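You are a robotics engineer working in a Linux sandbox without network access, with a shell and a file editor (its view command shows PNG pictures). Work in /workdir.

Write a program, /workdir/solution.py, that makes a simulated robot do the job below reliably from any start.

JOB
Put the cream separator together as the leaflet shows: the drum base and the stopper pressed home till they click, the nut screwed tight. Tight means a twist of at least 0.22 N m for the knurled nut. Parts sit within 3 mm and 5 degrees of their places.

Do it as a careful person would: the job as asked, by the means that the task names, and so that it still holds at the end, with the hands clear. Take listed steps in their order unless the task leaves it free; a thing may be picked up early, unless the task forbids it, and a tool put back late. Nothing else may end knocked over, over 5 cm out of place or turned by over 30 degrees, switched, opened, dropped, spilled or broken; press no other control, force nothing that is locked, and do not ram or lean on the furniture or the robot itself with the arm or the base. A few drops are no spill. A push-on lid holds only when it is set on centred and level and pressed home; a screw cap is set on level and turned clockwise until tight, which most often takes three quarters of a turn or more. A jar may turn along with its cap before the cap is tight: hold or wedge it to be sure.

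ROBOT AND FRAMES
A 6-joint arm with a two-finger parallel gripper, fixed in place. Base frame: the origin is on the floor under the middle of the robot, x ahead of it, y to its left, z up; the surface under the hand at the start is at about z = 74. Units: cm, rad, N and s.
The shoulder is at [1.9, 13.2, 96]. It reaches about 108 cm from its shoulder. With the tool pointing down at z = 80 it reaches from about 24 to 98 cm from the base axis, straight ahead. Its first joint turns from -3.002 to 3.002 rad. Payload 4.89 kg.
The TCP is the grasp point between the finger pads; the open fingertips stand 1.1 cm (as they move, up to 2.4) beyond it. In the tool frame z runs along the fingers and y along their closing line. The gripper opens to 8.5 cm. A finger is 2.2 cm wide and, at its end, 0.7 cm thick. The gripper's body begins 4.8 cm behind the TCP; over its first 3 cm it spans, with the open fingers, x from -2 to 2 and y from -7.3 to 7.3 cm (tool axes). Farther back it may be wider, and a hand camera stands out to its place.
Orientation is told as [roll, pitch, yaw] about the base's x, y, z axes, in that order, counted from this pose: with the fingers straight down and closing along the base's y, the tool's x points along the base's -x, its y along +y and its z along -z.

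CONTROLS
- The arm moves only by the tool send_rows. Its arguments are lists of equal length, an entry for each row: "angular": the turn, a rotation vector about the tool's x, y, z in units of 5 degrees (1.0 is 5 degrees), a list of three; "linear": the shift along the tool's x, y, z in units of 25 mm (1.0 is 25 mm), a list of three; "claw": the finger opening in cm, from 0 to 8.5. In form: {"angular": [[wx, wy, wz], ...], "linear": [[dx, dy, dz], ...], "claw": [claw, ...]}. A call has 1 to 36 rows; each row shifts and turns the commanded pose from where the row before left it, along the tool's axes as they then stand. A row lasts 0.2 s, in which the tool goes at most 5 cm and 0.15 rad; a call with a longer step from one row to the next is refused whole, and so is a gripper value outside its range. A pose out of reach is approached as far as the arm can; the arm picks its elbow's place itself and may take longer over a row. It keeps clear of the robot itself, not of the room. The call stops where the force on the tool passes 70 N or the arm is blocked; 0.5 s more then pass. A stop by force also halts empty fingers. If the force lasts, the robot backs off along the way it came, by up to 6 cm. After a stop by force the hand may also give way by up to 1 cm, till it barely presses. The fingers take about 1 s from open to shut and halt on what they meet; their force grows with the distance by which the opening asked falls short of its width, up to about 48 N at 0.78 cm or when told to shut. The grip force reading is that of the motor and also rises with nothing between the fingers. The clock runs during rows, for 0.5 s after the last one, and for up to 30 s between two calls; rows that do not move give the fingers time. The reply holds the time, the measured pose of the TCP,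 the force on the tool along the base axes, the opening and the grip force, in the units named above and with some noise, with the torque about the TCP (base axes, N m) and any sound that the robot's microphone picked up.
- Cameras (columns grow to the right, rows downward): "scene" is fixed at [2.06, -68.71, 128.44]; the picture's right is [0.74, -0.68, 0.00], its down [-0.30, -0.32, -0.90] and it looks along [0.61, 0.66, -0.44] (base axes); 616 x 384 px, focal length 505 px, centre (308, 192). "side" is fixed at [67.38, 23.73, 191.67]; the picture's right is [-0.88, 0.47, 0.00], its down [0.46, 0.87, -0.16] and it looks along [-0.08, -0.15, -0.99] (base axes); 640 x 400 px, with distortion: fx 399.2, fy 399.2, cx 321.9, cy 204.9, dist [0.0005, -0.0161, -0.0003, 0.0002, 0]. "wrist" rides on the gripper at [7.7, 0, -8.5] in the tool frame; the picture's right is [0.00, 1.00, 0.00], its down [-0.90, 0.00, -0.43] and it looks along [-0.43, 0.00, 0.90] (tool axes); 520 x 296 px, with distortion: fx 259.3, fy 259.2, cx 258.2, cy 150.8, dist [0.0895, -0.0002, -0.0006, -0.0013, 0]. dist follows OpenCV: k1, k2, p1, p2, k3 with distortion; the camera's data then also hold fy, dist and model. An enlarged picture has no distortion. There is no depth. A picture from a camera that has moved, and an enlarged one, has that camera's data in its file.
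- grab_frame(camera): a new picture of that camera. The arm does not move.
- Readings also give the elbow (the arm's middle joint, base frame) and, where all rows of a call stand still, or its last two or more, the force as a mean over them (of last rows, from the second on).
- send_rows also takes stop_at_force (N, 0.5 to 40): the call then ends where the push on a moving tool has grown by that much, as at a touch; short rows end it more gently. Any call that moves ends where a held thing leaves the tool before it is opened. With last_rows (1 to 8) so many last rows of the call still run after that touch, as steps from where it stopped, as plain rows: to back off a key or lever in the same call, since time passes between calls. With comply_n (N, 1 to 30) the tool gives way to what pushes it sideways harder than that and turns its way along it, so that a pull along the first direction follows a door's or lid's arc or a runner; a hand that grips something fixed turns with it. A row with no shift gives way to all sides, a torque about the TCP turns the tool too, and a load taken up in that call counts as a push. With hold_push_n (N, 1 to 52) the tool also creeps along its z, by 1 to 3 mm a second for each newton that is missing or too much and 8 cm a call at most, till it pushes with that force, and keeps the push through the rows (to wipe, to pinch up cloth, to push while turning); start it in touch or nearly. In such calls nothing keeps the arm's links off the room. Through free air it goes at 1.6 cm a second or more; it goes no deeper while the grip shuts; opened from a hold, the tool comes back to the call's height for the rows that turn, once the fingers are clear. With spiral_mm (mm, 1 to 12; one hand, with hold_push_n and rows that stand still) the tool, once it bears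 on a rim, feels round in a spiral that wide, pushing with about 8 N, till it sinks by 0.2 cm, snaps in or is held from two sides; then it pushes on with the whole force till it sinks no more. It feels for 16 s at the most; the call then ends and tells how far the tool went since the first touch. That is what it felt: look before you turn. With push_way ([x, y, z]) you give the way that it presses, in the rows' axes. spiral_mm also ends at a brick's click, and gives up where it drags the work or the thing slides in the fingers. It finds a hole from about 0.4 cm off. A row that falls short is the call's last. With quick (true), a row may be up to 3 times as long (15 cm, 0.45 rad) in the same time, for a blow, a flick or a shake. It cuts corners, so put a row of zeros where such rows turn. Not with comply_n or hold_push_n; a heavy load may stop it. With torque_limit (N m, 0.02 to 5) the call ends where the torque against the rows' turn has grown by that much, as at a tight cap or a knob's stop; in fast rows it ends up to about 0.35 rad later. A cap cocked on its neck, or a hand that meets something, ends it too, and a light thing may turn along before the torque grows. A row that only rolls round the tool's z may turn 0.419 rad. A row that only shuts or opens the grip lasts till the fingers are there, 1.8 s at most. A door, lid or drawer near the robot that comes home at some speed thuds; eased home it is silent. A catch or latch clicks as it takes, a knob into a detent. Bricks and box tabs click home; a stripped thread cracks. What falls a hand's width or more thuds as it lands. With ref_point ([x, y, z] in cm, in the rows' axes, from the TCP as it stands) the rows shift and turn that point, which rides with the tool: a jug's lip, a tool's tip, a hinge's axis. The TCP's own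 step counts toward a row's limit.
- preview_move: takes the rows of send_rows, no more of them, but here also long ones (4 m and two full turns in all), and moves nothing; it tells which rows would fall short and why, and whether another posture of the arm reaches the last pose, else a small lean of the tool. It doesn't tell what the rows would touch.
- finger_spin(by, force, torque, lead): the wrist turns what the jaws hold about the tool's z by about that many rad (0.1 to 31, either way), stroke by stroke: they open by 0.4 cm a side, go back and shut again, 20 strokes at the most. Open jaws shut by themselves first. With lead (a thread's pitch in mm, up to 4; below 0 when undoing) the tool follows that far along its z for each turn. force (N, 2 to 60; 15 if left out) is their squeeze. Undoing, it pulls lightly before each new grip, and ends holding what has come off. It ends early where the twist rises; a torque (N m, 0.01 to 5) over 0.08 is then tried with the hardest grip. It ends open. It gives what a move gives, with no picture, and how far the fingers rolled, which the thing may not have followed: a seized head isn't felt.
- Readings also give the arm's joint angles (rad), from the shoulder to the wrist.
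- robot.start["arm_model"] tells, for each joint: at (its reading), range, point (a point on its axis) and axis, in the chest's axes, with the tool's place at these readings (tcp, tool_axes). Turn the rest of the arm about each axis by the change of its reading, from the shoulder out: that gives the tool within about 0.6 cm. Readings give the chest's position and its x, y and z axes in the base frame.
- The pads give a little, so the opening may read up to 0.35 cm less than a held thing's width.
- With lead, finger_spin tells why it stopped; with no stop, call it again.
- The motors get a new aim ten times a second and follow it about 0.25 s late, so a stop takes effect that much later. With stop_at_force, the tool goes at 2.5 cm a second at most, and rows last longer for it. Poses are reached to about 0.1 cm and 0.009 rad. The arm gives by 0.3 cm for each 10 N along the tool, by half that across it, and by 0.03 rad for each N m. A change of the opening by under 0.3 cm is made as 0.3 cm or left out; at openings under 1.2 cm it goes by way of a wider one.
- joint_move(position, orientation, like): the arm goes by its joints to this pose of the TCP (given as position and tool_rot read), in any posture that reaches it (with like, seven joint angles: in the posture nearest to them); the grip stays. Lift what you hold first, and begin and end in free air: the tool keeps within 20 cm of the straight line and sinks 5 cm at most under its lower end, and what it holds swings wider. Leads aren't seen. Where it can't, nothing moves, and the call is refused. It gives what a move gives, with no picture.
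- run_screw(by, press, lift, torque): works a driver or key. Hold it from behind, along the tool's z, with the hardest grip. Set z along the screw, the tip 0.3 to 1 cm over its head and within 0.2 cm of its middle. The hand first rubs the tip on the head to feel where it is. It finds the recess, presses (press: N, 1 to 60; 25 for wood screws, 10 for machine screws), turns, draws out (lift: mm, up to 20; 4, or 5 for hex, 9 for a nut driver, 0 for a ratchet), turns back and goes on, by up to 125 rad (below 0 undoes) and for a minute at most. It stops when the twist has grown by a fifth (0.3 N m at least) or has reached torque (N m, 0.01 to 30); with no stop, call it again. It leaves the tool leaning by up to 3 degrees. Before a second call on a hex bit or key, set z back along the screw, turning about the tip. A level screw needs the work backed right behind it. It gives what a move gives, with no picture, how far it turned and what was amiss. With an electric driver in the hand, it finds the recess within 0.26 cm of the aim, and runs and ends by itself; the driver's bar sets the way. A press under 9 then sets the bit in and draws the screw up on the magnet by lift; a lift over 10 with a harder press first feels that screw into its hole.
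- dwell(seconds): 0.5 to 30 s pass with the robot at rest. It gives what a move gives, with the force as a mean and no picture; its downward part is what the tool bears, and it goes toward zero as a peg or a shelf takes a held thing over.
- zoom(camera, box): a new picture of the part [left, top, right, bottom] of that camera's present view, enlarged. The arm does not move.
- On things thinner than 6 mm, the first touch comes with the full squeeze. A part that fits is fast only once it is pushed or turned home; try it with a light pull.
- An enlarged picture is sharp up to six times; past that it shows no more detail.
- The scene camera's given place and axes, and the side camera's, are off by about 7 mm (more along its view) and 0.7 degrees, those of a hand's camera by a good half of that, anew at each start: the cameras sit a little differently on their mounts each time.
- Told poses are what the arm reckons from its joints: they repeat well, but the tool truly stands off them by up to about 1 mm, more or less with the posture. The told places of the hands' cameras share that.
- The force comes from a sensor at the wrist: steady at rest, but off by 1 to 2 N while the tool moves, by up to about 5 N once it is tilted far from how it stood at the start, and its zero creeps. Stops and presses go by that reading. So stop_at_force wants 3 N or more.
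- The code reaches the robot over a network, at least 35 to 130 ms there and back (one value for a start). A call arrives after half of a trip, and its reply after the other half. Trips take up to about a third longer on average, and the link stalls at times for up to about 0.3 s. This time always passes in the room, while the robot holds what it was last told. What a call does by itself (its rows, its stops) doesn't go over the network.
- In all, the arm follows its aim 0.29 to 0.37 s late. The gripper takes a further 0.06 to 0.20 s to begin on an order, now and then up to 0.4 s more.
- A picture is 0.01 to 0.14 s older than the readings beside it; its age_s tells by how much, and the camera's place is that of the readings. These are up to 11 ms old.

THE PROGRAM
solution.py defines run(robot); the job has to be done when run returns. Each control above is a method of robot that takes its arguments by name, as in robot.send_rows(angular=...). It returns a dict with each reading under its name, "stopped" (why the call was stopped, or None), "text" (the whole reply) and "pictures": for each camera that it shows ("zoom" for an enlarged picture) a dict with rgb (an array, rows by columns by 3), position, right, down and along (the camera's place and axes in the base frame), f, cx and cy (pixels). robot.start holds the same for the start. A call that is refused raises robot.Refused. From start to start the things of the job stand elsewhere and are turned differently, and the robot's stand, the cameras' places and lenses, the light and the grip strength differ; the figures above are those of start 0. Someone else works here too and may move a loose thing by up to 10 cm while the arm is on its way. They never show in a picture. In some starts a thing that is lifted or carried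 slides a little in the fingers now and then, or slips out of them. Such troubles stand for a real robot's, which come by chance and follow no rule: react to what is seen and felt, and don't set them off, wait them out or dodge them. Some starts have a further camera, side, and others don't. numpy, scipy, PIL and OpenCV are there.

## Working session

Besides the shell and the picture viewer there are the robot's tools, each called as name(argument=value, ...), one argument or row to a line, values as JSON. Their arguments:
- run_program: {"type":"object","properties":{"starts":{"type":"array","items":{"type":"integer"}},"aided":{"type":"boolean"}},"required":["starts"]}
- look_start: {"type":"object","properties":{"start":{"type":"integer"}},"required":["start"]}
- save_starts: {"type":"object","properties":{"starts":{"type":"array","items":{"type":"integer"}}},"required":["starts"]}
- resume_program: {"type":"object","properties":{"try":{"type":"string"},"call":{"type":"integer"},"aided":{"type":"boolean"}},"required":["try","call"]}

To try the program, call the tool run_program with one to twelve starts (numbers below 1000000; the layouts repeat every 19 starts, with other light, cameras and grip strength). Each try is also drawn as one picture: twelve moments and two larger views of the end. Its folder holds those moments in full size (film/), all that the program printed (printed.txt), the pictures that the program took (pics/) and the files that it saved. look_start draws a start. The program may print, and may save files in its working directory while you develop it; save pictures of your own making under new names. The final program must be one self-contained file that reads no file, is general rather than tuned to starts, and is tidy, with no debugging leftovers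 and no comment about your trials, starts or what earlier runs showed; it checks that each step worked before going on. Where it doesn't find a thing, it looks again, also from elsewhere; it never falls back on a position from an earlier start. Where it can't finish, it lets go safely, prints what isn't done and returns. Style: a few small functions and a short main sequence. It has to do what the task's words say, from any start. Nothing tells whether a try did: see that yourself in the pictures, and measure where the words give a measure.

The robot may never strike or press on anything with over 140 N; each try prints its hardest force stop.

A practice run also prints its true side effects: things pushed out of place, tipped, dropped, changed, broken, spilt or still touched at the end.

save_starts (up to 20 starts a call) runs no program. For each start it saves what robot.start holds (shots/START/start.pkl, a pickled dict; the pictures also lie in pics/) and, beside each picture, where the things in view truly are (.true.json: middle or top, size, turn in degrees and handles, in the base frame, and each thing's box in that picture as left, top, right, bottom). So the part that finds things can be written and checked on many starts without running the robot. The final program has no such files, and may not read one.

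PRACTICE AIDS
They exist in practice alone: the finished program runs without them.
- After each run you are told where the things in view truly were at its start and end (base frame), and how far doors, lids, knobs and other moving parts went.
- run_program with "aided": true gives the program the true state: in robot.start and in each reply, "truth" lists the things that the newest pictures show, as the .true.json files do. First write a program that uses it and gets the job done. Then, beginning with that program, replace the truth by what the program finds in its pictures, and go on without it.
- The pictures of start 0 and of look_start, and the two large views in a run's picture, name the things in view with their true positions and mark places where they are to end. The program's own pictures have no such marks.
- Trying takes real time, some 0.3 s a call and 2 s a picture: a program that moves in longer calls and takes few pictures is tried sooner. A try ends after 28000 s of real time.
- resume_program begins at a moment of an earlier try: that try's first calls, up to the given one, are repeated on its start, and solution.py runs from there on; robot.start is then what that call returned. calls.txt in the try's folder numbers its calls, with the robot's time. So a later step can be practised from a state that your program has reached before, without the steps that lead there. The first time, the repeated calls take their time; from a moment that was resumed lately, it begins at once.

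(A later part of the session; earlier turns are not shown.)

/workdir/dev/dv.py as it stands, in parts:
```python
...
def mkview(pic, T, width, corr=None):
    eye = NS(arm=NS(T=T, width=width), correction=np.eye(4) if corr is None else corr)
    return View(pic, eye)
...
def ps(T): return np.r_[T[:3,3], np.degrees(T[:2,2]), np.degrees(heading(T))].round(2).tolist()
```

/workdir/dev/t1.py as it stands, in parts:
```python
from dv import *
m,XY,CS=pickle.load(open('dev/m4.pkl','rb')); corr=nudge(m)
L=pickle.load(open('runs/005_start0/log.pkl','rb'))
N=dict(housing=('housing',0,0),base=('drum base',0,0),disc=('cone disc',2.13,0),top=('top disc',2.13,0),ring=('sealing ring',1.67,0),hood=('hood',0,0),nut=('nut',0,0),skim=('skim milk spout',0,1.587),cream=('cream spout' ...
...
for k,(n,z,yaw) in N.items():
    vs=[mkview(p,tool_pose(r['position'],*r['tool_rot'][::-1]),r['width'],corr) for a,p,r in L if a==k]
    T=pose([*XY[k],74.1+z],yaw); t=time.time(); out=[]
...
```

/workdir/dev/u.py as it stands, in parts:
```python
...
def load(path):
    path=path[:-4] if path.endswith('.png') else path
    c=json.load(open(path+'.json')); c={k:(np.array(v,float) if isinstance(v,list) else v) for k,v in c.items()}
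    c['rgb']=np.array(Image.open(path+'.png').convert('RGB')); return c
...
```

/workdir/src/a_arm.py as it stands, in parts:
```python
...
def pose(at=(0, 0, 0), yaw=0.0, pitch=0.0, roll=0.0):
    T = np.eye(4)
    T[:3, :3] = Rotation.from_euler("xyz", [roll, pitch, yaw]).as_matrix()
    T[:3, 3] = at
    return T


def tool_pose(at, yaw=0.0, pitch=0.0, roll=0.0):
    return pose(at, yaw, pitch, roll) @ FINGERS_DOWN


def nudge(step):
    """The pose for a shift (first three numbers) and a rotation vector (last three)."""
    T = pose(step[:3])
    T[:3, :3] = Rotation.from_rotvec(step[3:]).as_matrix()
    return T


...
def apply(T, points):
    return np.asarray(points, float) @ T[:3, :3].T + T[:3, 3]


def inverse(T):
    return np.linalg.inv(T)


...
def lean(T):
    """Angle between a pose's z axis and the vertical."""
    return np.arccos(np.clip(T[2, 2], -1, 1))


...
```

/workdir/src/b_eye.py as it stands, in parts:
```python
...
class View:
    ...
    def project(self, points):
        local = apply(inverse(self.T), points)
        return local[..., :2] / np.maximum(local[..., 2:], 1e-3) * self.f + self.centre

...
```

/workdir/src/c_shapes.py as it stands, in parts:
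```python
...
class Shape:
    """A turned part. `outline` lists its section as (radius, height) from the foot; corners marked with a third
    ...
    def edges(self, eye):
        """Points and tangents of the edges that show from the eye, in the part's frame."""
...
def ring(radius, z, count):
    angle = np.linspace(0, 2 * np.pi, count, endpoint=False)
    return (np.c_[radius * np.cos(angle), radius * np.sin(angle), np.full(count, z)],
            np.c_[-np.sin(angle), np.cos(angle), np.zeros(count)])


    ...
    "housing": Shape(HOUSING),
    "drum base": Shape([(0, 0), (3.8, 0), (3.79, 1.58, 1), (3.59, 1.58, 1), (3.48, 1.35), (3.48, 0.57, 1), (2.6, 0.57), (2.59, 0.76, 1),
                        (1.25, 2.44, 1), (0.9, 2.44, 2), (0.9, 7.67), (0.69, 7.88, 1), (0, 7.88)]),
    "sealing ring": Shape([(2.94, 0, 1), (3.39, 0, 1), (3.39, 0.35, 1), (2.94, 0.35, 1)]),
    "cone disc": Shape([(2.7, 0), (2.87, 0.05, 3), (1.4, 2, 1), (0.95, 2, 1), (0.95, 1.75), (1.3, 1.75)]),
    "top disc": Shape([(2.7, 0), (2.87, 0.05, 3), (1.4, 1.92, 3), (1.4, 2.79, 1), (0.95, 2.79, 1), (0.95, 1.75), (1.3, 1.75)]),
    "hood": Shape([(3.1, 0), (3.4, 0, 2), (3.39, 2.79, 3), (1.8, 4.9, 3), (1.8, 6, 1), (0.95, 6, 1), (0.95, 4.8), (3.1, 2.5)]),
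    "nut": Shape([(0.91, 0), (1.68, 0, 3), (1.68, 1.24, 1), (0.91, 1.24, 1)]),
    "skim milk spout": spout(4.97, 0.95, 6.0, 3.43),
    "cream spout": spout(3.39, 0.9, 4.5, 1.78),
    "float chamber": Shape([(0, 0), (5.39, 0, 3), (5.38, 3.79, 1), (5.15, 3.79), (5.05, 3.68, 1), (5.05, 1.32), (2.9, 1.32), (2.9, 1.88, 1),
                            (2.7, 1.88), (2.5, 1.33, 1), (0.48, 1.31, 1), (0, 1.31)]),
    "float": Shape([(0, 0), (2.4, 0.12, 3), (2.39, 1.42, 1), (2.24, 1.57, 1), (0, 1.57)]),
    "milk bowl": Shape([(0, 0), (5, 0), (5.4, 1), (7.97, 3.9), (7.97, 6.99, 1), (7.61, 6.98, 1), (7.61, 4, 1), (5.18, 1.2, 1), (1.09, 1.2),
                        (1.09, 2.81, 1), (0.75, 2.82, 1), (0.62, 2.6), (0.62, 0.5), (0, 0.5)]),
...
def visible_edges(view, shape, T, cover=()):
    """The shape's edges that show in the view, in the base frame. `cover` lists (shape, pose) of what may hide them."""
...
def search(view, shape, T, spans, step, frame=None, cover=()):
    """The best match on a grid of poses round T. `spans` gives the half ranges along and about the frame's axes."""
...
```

View /workdir/pics/a.png

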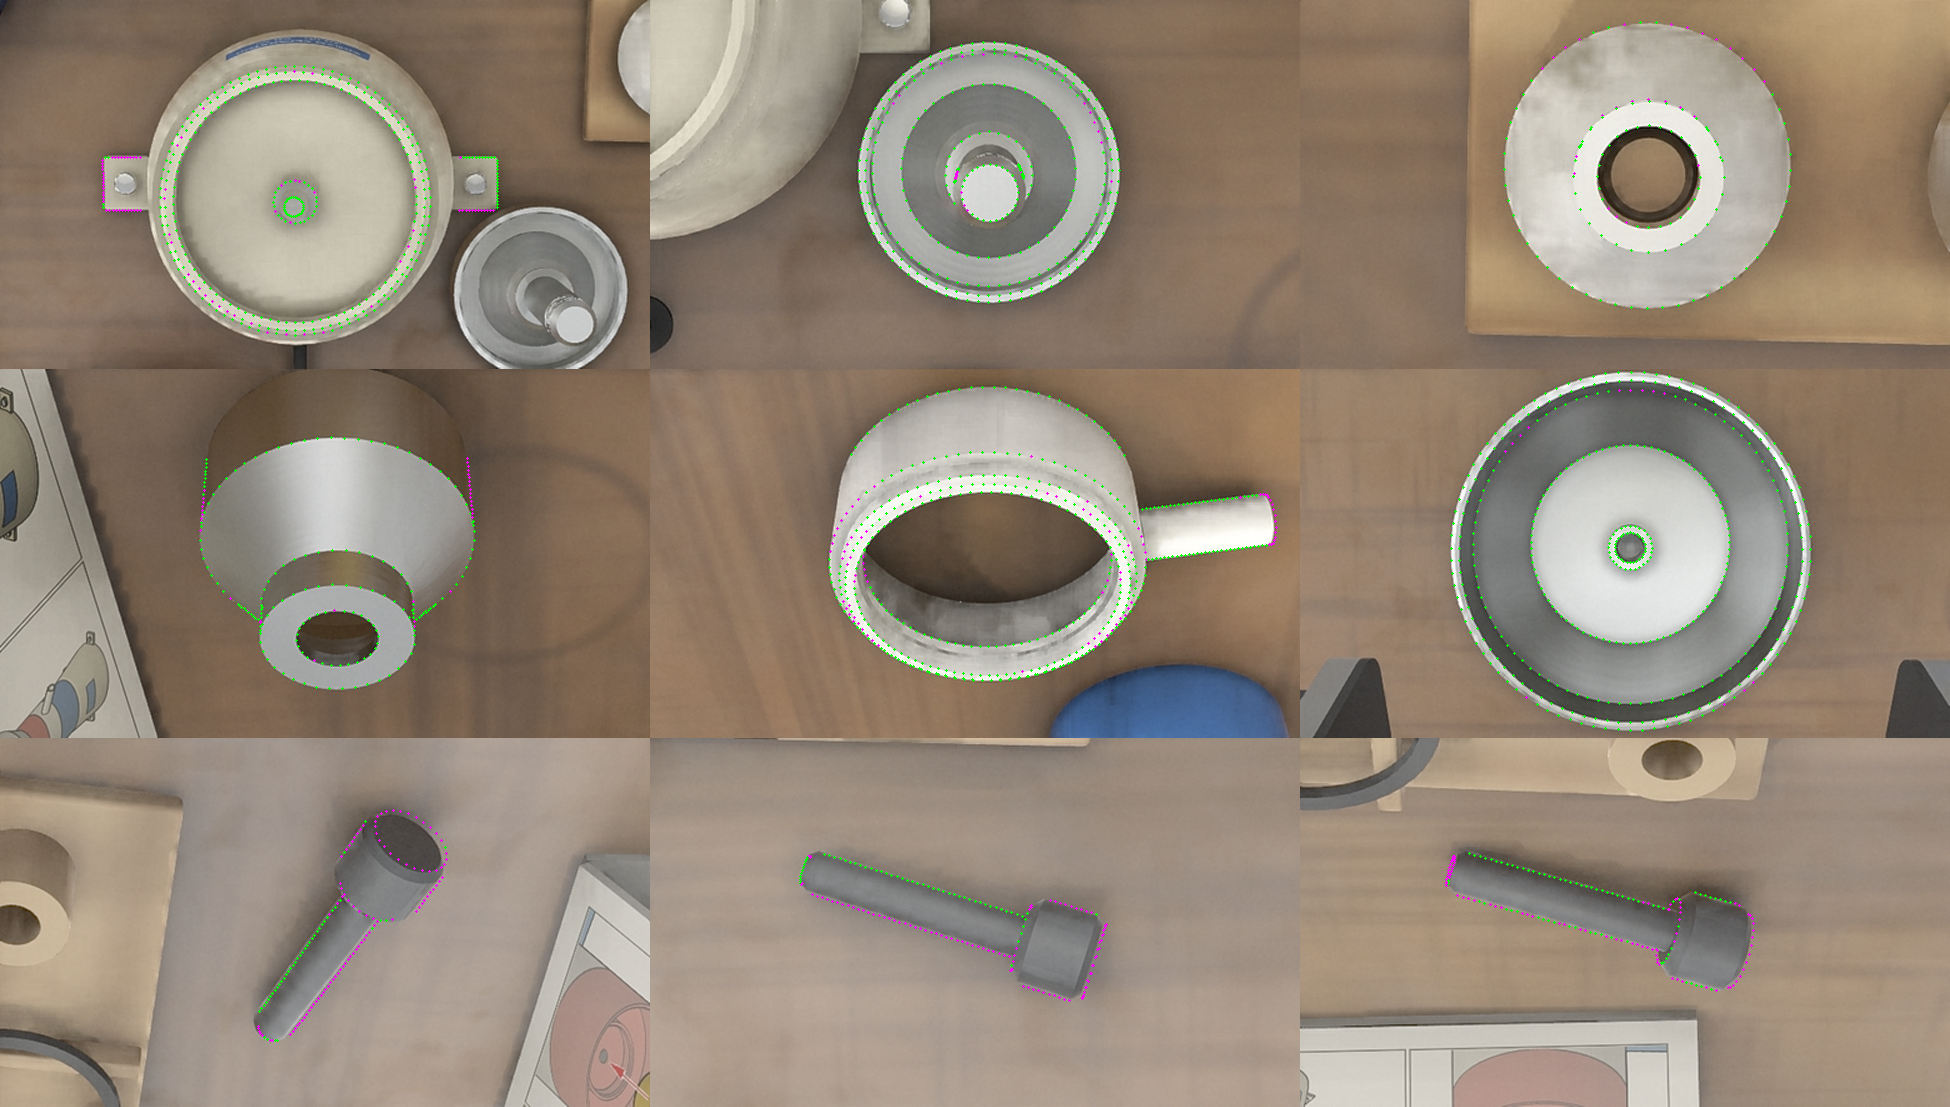

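save_starts(
  starts=[19,20,21,22,23,24,25,26,27,28,29,30,31,32,33,34,35,36,37,38],
)

```text
shots/19: start.pkl, pics/000_scene.true.json, pics/000_wrist.true.json, pics/000_side.true.json
shots/20: start.pkl, pics/000_scene.true.json, pics/000_wrist.true.json, pics/000_side.true.json
shots/21: start.pkl, pics/000_scene.true.json, pics/000_wrist.true.json, pics/000_side.true.json
shots/22: start.pkl, pics/000_scene.true.json, pics/000_wrist.true.json, pics/000_side.true.json
shots/23: start.pkl, pics/000_scene.true.json, pics/000_wrist.true.json, pics/000_side.true.json
shots/24: start.pkl, pics/000_scene.true.json, pics/000_wrist.true.json, pics/000_side.true.json
shots/25: start.pkl, pics/000_scene.true.json, pics/000_wrist.true.json, pics/000_side.true.json
shots/26: start.pkl, pics/000_scene.true.json, pics/000_wrist.true.json, pics/000_side.true.json
shots/27: start.pkl, pics/000_scene.true.json, pics/000_wrist.true.json, pics/000_side.true.json
shots/28: start.pkl, pics/000_scene.true.json, pics/000_wrist.true.json, pics/000_side.true.json
shots/29: start.pkl, pics/000_scene.true.json, pics/000_wrist.true.json, pics/000_side.true.json
shots/30: start.pkl, pics/000_scene.true.json, pics/000_wrist.true.json, pics/000_side.true.json
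shots/31: start.pkl, pics/000_scene.true.json, pics/000_wrist.true.json, pics/000_side.true.json
shots/32: start.pkl, pics/000_scene.true.json, pics/000_wrist.true.json, pics/000_side.true.json
shots/33: start.pkl, pics/000_scene.true.json, pics/000_wrist.true.json, pics/000_side.true.json
shots/34: start.pkl, pics/000_scene.true.json, pics/000_wrist.true.json, pics/000_side.true.json
shots/35: start.pkl, pics/000_scene.true.json, pics/000_wrist.true.json, pics/000_side.true.json
shots/36: start.pkl, pics/000_scene.true.json, pics/000_wrist.true.json, pics/000_side.true.json
shots/37: start.pkl, pics/000_scene.true.json, pics/000_wrist.true.json, pics/000_side.true.json
shots/38: start.pkl, pics/000_scene.true.json, pics/000_wrist.true.json, pics/000_side.true.json
```

```bash
cd /workdir; cat >> dev/dv.py <<'E'
import json
TN={'drum hood':'hood','yellow float':'float'}
def true_pose(t):
    n=TN.get(t['name'],t['name']); yaw=np.radians(t['yaw']); c=np.array(t['centre'],float); c[2]=t['foot_top_z'][0]
    off={'skim milk spout':3.0,'cream spout':2.25}.get(n,0); c[:2]-=off*np.array([np.cos(yaw),np.sin(yaw)])
    return n,pose(c,yaw)
def start_view(s):
    d=pickle.load(open(f'/workdir/shots/{s}/start.pkl','rb')); p=dict(d['pictures']['wrist'])
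    K=np.array([[p['f'],0,p['cx']],[0,p['fy'],p['cy']],[0,0,1]]); p['rgb']=cv2.undistort(p['rgb'],K,p['dist'])
    return mkview(p,tool_pose(d['position'],*d['tool_rot'][::-1]),8.5),[true_pose(t) for t in json.load(open(f'/workdir/shots/{s}/pics/000_wrist.true.json'))['things']]
E
cat > dev/t2.py <<'E'
from dv import *
from scipy.optimize import minimize
m,XY,CS=pickle.load(open('dev/m4.pkl','rb')); corr=nudge(m)
L=pickle.load(open('runs/005_start0/log.pkl','rb'))
vs=[mkview(p,tool_pose(r['position'],*r['tool_rot'][::-1]),r['width'],corr) for a,p,r in L if a=='stopper']
T=pose([67.42,43.37,74.66],np.arctan2(7.78,2.67),np.pi/2-.1)
for r,R,l,n in [(r,R,l,n) for r in (.52,.55,.58) for R in (1.15,1.2) for l in (8.1,8.2) for n in (6.1,6.2)]:
    S=Shape([(0,0),(r-.2,0,1),(r,.2,2),(r,n),(R-.3,n,1),(R,n+.3,2),(R,l-.2),(R-.2,l,1),(0,l)])
    F,q=fit(vs,S,T,(1,1,1,.1,.1,0),reaches=(.2,.1,.05,.05))
    if q>.6: print(r,R,l,n,round(q,2),ps(F),np.degrees(lean(F)))
P={'drum base':[(.4,7.88),(3.1,.57),(2,1.5)],'sealing ring':[(3.17,.35),(3.9,-.8)],'cone disc':[(1.17,2),(.4,2.25),(2.2,1)],'top disc':[(1.17,2.79),(2.2,1)],'hood':[(1.37,6),(.5,6),(2.6,3.8)],'skim milk spout':[(4.7,5.76)],'cream spout':[(4.65,4.18),(2,2)],'float chamber':[(1.5,1.3),(4.2,2)],'float':[(1.3,1.57),(4,0)],'milk bowl':[(7.8,7),(3,1.2),(6.3,2.6),(11,0)]}
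D={}
for s in range(39):
    v,tr=start_view(s)
    for n,T in tr:
        if len(visible_edges(v,SHAPES[n],T)[0])<.85*len(SHAPES[n].edges(apply(inverse(T),v.T[:3,3]))[0]): continue
        F,q=fit([v],SHAPES[n],search(v,SHAPES[n],T,(1.2,1.2,0,0,0,0),.2),(1,1,.5,0,0,.1))
        D.setdefault((n,'q'),[]).append([q,q,q])
        if q<.6: continue
        for r,z in P[n]:
            uv=v.project(apply(F,ring(r,z,24)[0])); c=np.median(cv2.remap(v.rgb,uv[None].astype('f'),None,1)[0].astype(float),0)
            D.setdefault((n,r),[]).append([c.max(),np.log(c[0]/c[1]),np.log(c[1]/max(c[2],1))])
for k,a in D.items(): print(k,len(a),np.percentile(a,[0,5,50,95,100],axis=0).T.round(2).tolist()[:1 if k[1]=='q' else 3])
E
python3 dev/t2.py
```

```text
0.55 1.15 8.1 6.2 0.61 [67.4, 43.42, 74.61, 18.88, 53.83, 71.07] 84.64106422216433
0.55 1.15 8.2 6.1 0.63 [67.4, 43.42, 74.6, 18.86, 53.82, 71.07] 84.5002714814811
0.55 1.15 8.2 6.2 0.65 [67.4, 43.42, 74.6, 18.85, 53.83, 71.06] 84.49633608737163
('sealing ring', 'q') 20 [[0.4, 0.41, 0.53, 0.61, 0.62]]
('cone disc', 'q') 147 [[0.37, 0.65, 0.82, 0.94, 0.96]]
('cone disc', 1.17) 141 [[117.0, 135.5, 189.0, 252.0, 254.0], [-0.07, -0.05, -0.01, 0.06, 0.07], [-0.09, -0.08, -0.02, 0.03, 0.05]]
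('cone disc', 0.4) 141 [[121.0, 134.5, 170.0, 200.5, 213.0], [0.11, 0.12, 0.17, 0.24, 0.27], [0.15, 0.17, 0.23, 0.32, 0.34]]
('cone disc', 2.2) 141 [[82.5, 90.5, 117.0, 142.5, 149.0], [-0.02, 0.01, 0.08, 0.17, 0.22], [-0.06, -0.03, 0.06, 0.18, 0.21]]
('top disc', 'q') 33 [[0.24, 0.27, 0.83, 0.93, 0.96]]
('top disc', 1.17) 27 [[189.0, 193.4, 231.0, 251.05, 255.0], [-0.06, -0.04, 0.0, 0.05, 0.06], [-0.05, -0.04, 0.01, 0.05, 0.05]]
('top disc', 2.2) 27 [[138.5, 140.65, 176.0, 191.2, 214.0], [-0.05, -0.04, 0.01, 0.08, 0.09], [-0.06, -0.05, 0.02, 0.08, 0.09]]
('hood', 'q') 21 [[0.57, 0.6, 0.79, 0.89, 0.91]]
('hood', 1.37) 20 [[174.0, 179.7, 227.5, 255.0, 255.0], [-0.1, -0.07, -0.04, 0.05, 0.05], [-0.08, -0.08, -0.04, 0.01, 0.02]]
('hood', 0.5) 20 [[27.5, 27.98, 39.5, 57.7, 61.5], [-0.04, 0.01, 0.19, 0.4, 0.41], [-0.18, -0.08, 0.21, 0.43, 0.45]]
('hood', 2.6) 20 [[111.5, 121.95, 147.0, 167.95, 176.5], [-0.08, -0.07, -0.01, 0.07, 0.08], [-0.08, -0.07, -0.03, 0.03, 0.04]]
('float', 'q') 19 [[0.67, 0.72, 0.77, 0.83, 0.85]]
('float', 1.3) 19 [[170.0, 170.9, 203.5, 234.2, 254.0], [0.03, 0.09, 0.17, 0.23, 0.23], [0.51, 0.6, 0.76, 0.96, 1.0]]
('float', 4) 19 [[84.5, 84.95, 109.0, 130.75, 146.5], [0.13, 0.15, 0.22, 0.31, 0.31], [0.07, 0.12, 0.2, 0.33, 0.36]]
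('drum base', 'q') 25 [[0.2, 0.37, 0.49, 0.58, 0.61]]
('skim milk spout', 'q') 16 [[0.42, 0.46, 0.58, 0.66, 0.69]]
('skim milk spout', 4.7) 8 [[154.5, 160.1, 182.0, 198.9, 204.5], [-0.36, -0.34, -0.27, -0.2, -0.2], [-0.42, -0.42, -0.35, -0.31, -0.31]]
('cream spout', 'q') 13 [[0.41, 0.49, 0.64, 0.73, 0.76]]
('float chamber', 'q') 16 [[0.53, 0.54, 0.58, 0.72, 0.82]]
('float chamber', 1.5) 5 [[123.0, 124.4, 131.5, 157.3, 161.0], [0.56, 0.58, 0.66, 0.76, 0.78], [-0.1, -0.09, -0.02, 0.03, 0.04]]
('float chamber', 4.2) 5 [[77.5, 79.7, 92.5, 111.9, 114.5], [0.48, 0.48, 0.54, 0.7, 0.7], [-0.14, -0.13, -0.02, -0.01, -0.01]]
('milk bowl', 'q') 5 [[0.5, 0.51, 0.61, 0.66, 0.67]]
('milk bowl', 7.8) 3 [[155.0, 155.75, 162.5, 183.65, 186.0], [-0.02, -0.02, 0.02, 0.05, 0.05], [-0.02, -0.02, 0.0, 0.02, 0.02]]
('milk bowl', 3) 3 [[185.0, 188.2, 217.0, 235.9, 238.0], [-0.05, -0.05, 0.01, 0.01, 0.02], [-0.06, -0.06, -0.04, -0.02, -0.02]]
('milk bowl', 6.3) 3 [[88.5, 90.65, 110.0, 129.35, 131.5], [-0.06, -0.05, 0.01, 0.02, 0.02], [-0.05, -0.05, -0.03, -0.02, -0.02]]
('milk bowl', 11) 3 [[97.0, 97.8, 105.0, 125.25, 127.5], [0.14, 0.15, 0.22, 0.23, 0.23], [0.13, 0.13, 0.14, 0.17, 0.17]]
('cream spout', 4.65) 8 [[197.0, 202.6, 230.5, 243.62, 244.5], [-0.01, -0.01, 0.01, 0.05, 0.06], [-0.0, -0.0, 0.01, 0.04, 0.05]]
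('cream spout', 2) 8 [[78.5, 79.03, 82.75, 91.28, 92.5], [0.14, 0.15, 0.17, 0.25, 0.25], [0.06, 0.07, 0.14, 0.23, 0.25]]
('drum base', 0.4) 1 [[167.5, 167.5, 167.5, 167.5, 167.5], [-0.02, -0.02, -0.02, -0.02, -0.02], [0.01, 0.01, 0.01, 0.01, 0.01]]
('drum base', 3.1) 1 [[109.0, 109.0, 109.0, 109.0, 109.0], [-0.0, -0.0, -0.0, -0.0, -0.0], [0.06, 0.06, 0.06, 0.06, 0.06]]
('drum base', 2) 1 [[87.0, 87.0, 87.0, 87.0, 87.0], [-0.04, -0.04, -0.04, -0.04, -0.04], [0.0, 0.0, 0.0, 0.0, 0.0]]
('sealing ring', 3.17) 2 [[42.0, 42.05, 42.5, 42.95, 43.0], [0.02, 0.03, 0.1, 0.17, 0.18], [-0.02, -0.01, 0.07, 0.16, 0.17]]
('sealing ring', 3.9) 2 [[70.5, 70.88, 74.25, 77.62, 78.0], [0.2, 0.2, 0.22, 0.25, 0.25], [0.15, 0.16, 0.25, 0.34, 0.35]]
```

```bash
cd /workdir && ls && cat src/a_arm.py
```

```text
dev
mont.py
pics
runs
shots
solution.py
src
start0
"""Assembles the cream separator. Units: cm, rad, N. Poses are 4x4 matrices in the base frame."""
from types import SimpleNamespace

import cv2
import numpy as np
from scipy.spatial.transform import Rotation

UP = np.array([0.0, 0.0, 1.0])
FINGERS_DOWN = np.diag([-1.0, 1.0, -1.0, 1.0])


class Trouble(Exception):
    """A step did not work out."""


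# ---------------------------------------------------------------- geometry

def pose(at=(0, 0, 0), yaw=0.0, pitch=0.0, roll=0.0):
    T = np.eye(4)
    T[:3, :3] = Rotation.from_euler("xyz", [roll, pitch, yaw]).as_matrix()
    T[:3, 3] = at
    return T


def tool_pose(at, yaw=0.0, pitch=0.0, roll=0.0):
    return pose(at, yaw, pitch, roll) @ FINGERS_DOWN


def nudge(step):
    """The pose for a shift (first three numbers) and a rotation vector (last three)."""
    T = pose(step[:3])
    T[:3, :3] = Rotation.from_rotvec(step[3:]).as_matrix()
    return T


def shifted(T, by):
    return pose(by) @ T


def apply(T, points):
    return np.asarray(points, float) @ T[:3, :3].T + T[:3, 3]


def inverse(T):
    return np.linalg.inv(T)


def unit(v):
    return v / np.maximum(np.linalg.norm(v, axis=-1, keepdims=True), 1e-12)


def wrap(angle):
    return (angle + np.pi) % (2 * np.pi) - np.pi


def lean(T):
    """Angle between a pose's z axis and the vertical."""
    return np.arccos(np.clip(T[2, 2], -1, 1))


def heading(T):
    return np.arctan2(T[1, 0], T[0, 0])


def apart(A, B):
    """Horizontal distance between two poses."""
    return np.linalg.norm(A[:2, 3] - B[:2, 3])


def tip_reach(width):
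    """How far the fingertips stand beyond the TCP at this opening."""
    return np.interp(width, [0, 1.2, 2.5, 4, 5.5, 7, 8.5], [2.41, 2.45, 2.41, 2.27, 2.03, 1.66, 1.1])


# ---------------------------------------------------------------- arm

class Arm:
    FLANGE, WRIST_LINK, SIDESTEP, UPPER, FORE = 24.2, 10.0, 13.4, 42.5, 39.2

    def __init__(self, robot):
        self.robot = robot
        self.shoulder = np.add(robot.start["chest position"], robot.start["arm_model"]["point"][0])
        self.claw = min(robot.start["width"], 8.5)
        self.heard = ""
        self.read(robot.start)

    def read(self, reply):
        roll, pitch, yaw = reply["tool_rot"]
        self.T = tool_pose(reply["position"], yaw, pitch, roll)
        self.width = reply["width"]
        self.force = np.array(reply.get("mean force", reply["force"]), float)
        self.reply = reply
        self.heard += reply["text"]
        return reply

    def posture(self, T):
        """Where the arm's joints stand for a tool pose, and whether it is in easy reach."""
        x, y, z, at = T[:3].T
        wrist = at - self.FLANGE * z
        off = wrist - self.shoulder
        radius = np.hypot(*off[:2])
        swing = np.arctan2(off[1], off[0]) - np.arcsin(min(self.SIDESTEP / radius, 1))
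        ahead, left = np.array([np.cos(swing), np.sin(swing), 0]), np.array([-np.sin(swing), np.cos(swing), 0])
        link = unit(np.cross(z, left))
        knuckle = wrist - self.WRIST_LINK * link
        span = knuckle - self.SIDESTEP * left - self.shoulder
        length = np.linalg.norm(span)
        rise = np.arctan2(span[2], span @ ahead) + np.arccos(
            np.clip((self.UPPER ** 2 + length ** 2 - self.FORE ** 2) / (2 * self.UPPER * length), -1, 1))
        spin = np.arctan2(y @ link, -x @ link)
        return SimpleNamespace(
            swing=swing, spin=spin, stretch=length,
            chain=[self.shoulder + self.UPPER * (np.cos(rise) * ahead + np.sin(rise) * UP), self.shoulder + span, knuckle, wrist],
            ok=24 < length < self.UPPER + self.FORE - 1 and span @ ahead > 14 and abs(spin) < 2.9 and abs(z @ left) < 0.9)

    def angles(self, T):
        """Yaw, pitch and roll of a tool pose, with the yaw counted within the wrist's travel."""
        roll, pitch, yaw = Rotation.from_matrix((T @ FINGERS_DOWN)[:3, :3]).as_euler("xyz")
        stand = self.posture(T)
        return np.array([stand.swing - stand.spin + wrap(yaw - stand.swing + stand.spin), pitch, roll])

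    def way(self, A, B, step, swing=0.13):
        """Evenly spaced poses from A (left out) to B."""
        a, b = np.r_[A[:3, 3], self.angles(A)], np.r_[B[:3, 3], self.angles(B)]
        count = int(np.ceil(max(np.linalg.norm((b - a)[:3]) / step, np.abs((b - a)[3:]).sum() / swing, 1)))
        return [tool_pose(q[:3], *q[3:]) for q in np.linspace(a, b, count + 1)[1:]]

    def follow(self, poses, **options):
        """Sends the poses as rows; returns why the arm stopped early, or None."""
        steps = [inverse(A) @ B for A, B in zip([self.T] + poses, poses)]
        for first in range(0, len(steps), 36):
            batch = steps[first:first + 36]
            reply = self.read(self.robot.send_rows(
                linear=[(S[:3, 3] / 2.5).tolist() for S in batch],
                angular=[(Rotation.from_matrix(S[:3, :3]).as_rotvec(degrees=True) / 5).tolist() for S in batch],
                claw=[float(self.claw)] * len(batch), **options))
            if reply["stopped"]:
                return reply["stopped"]
        return None

    def move(self, *goals, step=4.0):
        """Goes through the goals in free air and comes to rest."""
        poses = [self.T]
        for goal in goals:
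            poses += self.way(poses[-1], goal, step)
        stopped = self.follow(poses[1:] + [goals[-1]] * 2)
        if stopped:
            raise Trouble("the arm was stopped on its way: " + stopped)

    def settle(self, goal):
        """Takes out the small error that a move leaves."""
        for _ in range(4):
            error = inverse(self.T) @ goal
            if np.linalg.norm(error[:3, 3]) < 0.025 and Rotation.from_matrix(error[:3, :3]).magnitude() < 0.005:
                return
            self.move(goal)

    def feel(self, goal, force=5.0, step=0.5):
        """Goes toward the goal until something is touched; tells whether it was."""
        return bool(self.follow(self.way(self.T, goal, step), stop_at_force=force))

    def grip(self, claw):
        self.claw = float(np.clip(claw, 0, 8.5))
        self.follow([self.T])
        return self.width

    def rest(self, seconds=0.6):
        self.read(self.robot.dwell(seconds=seconds))
```

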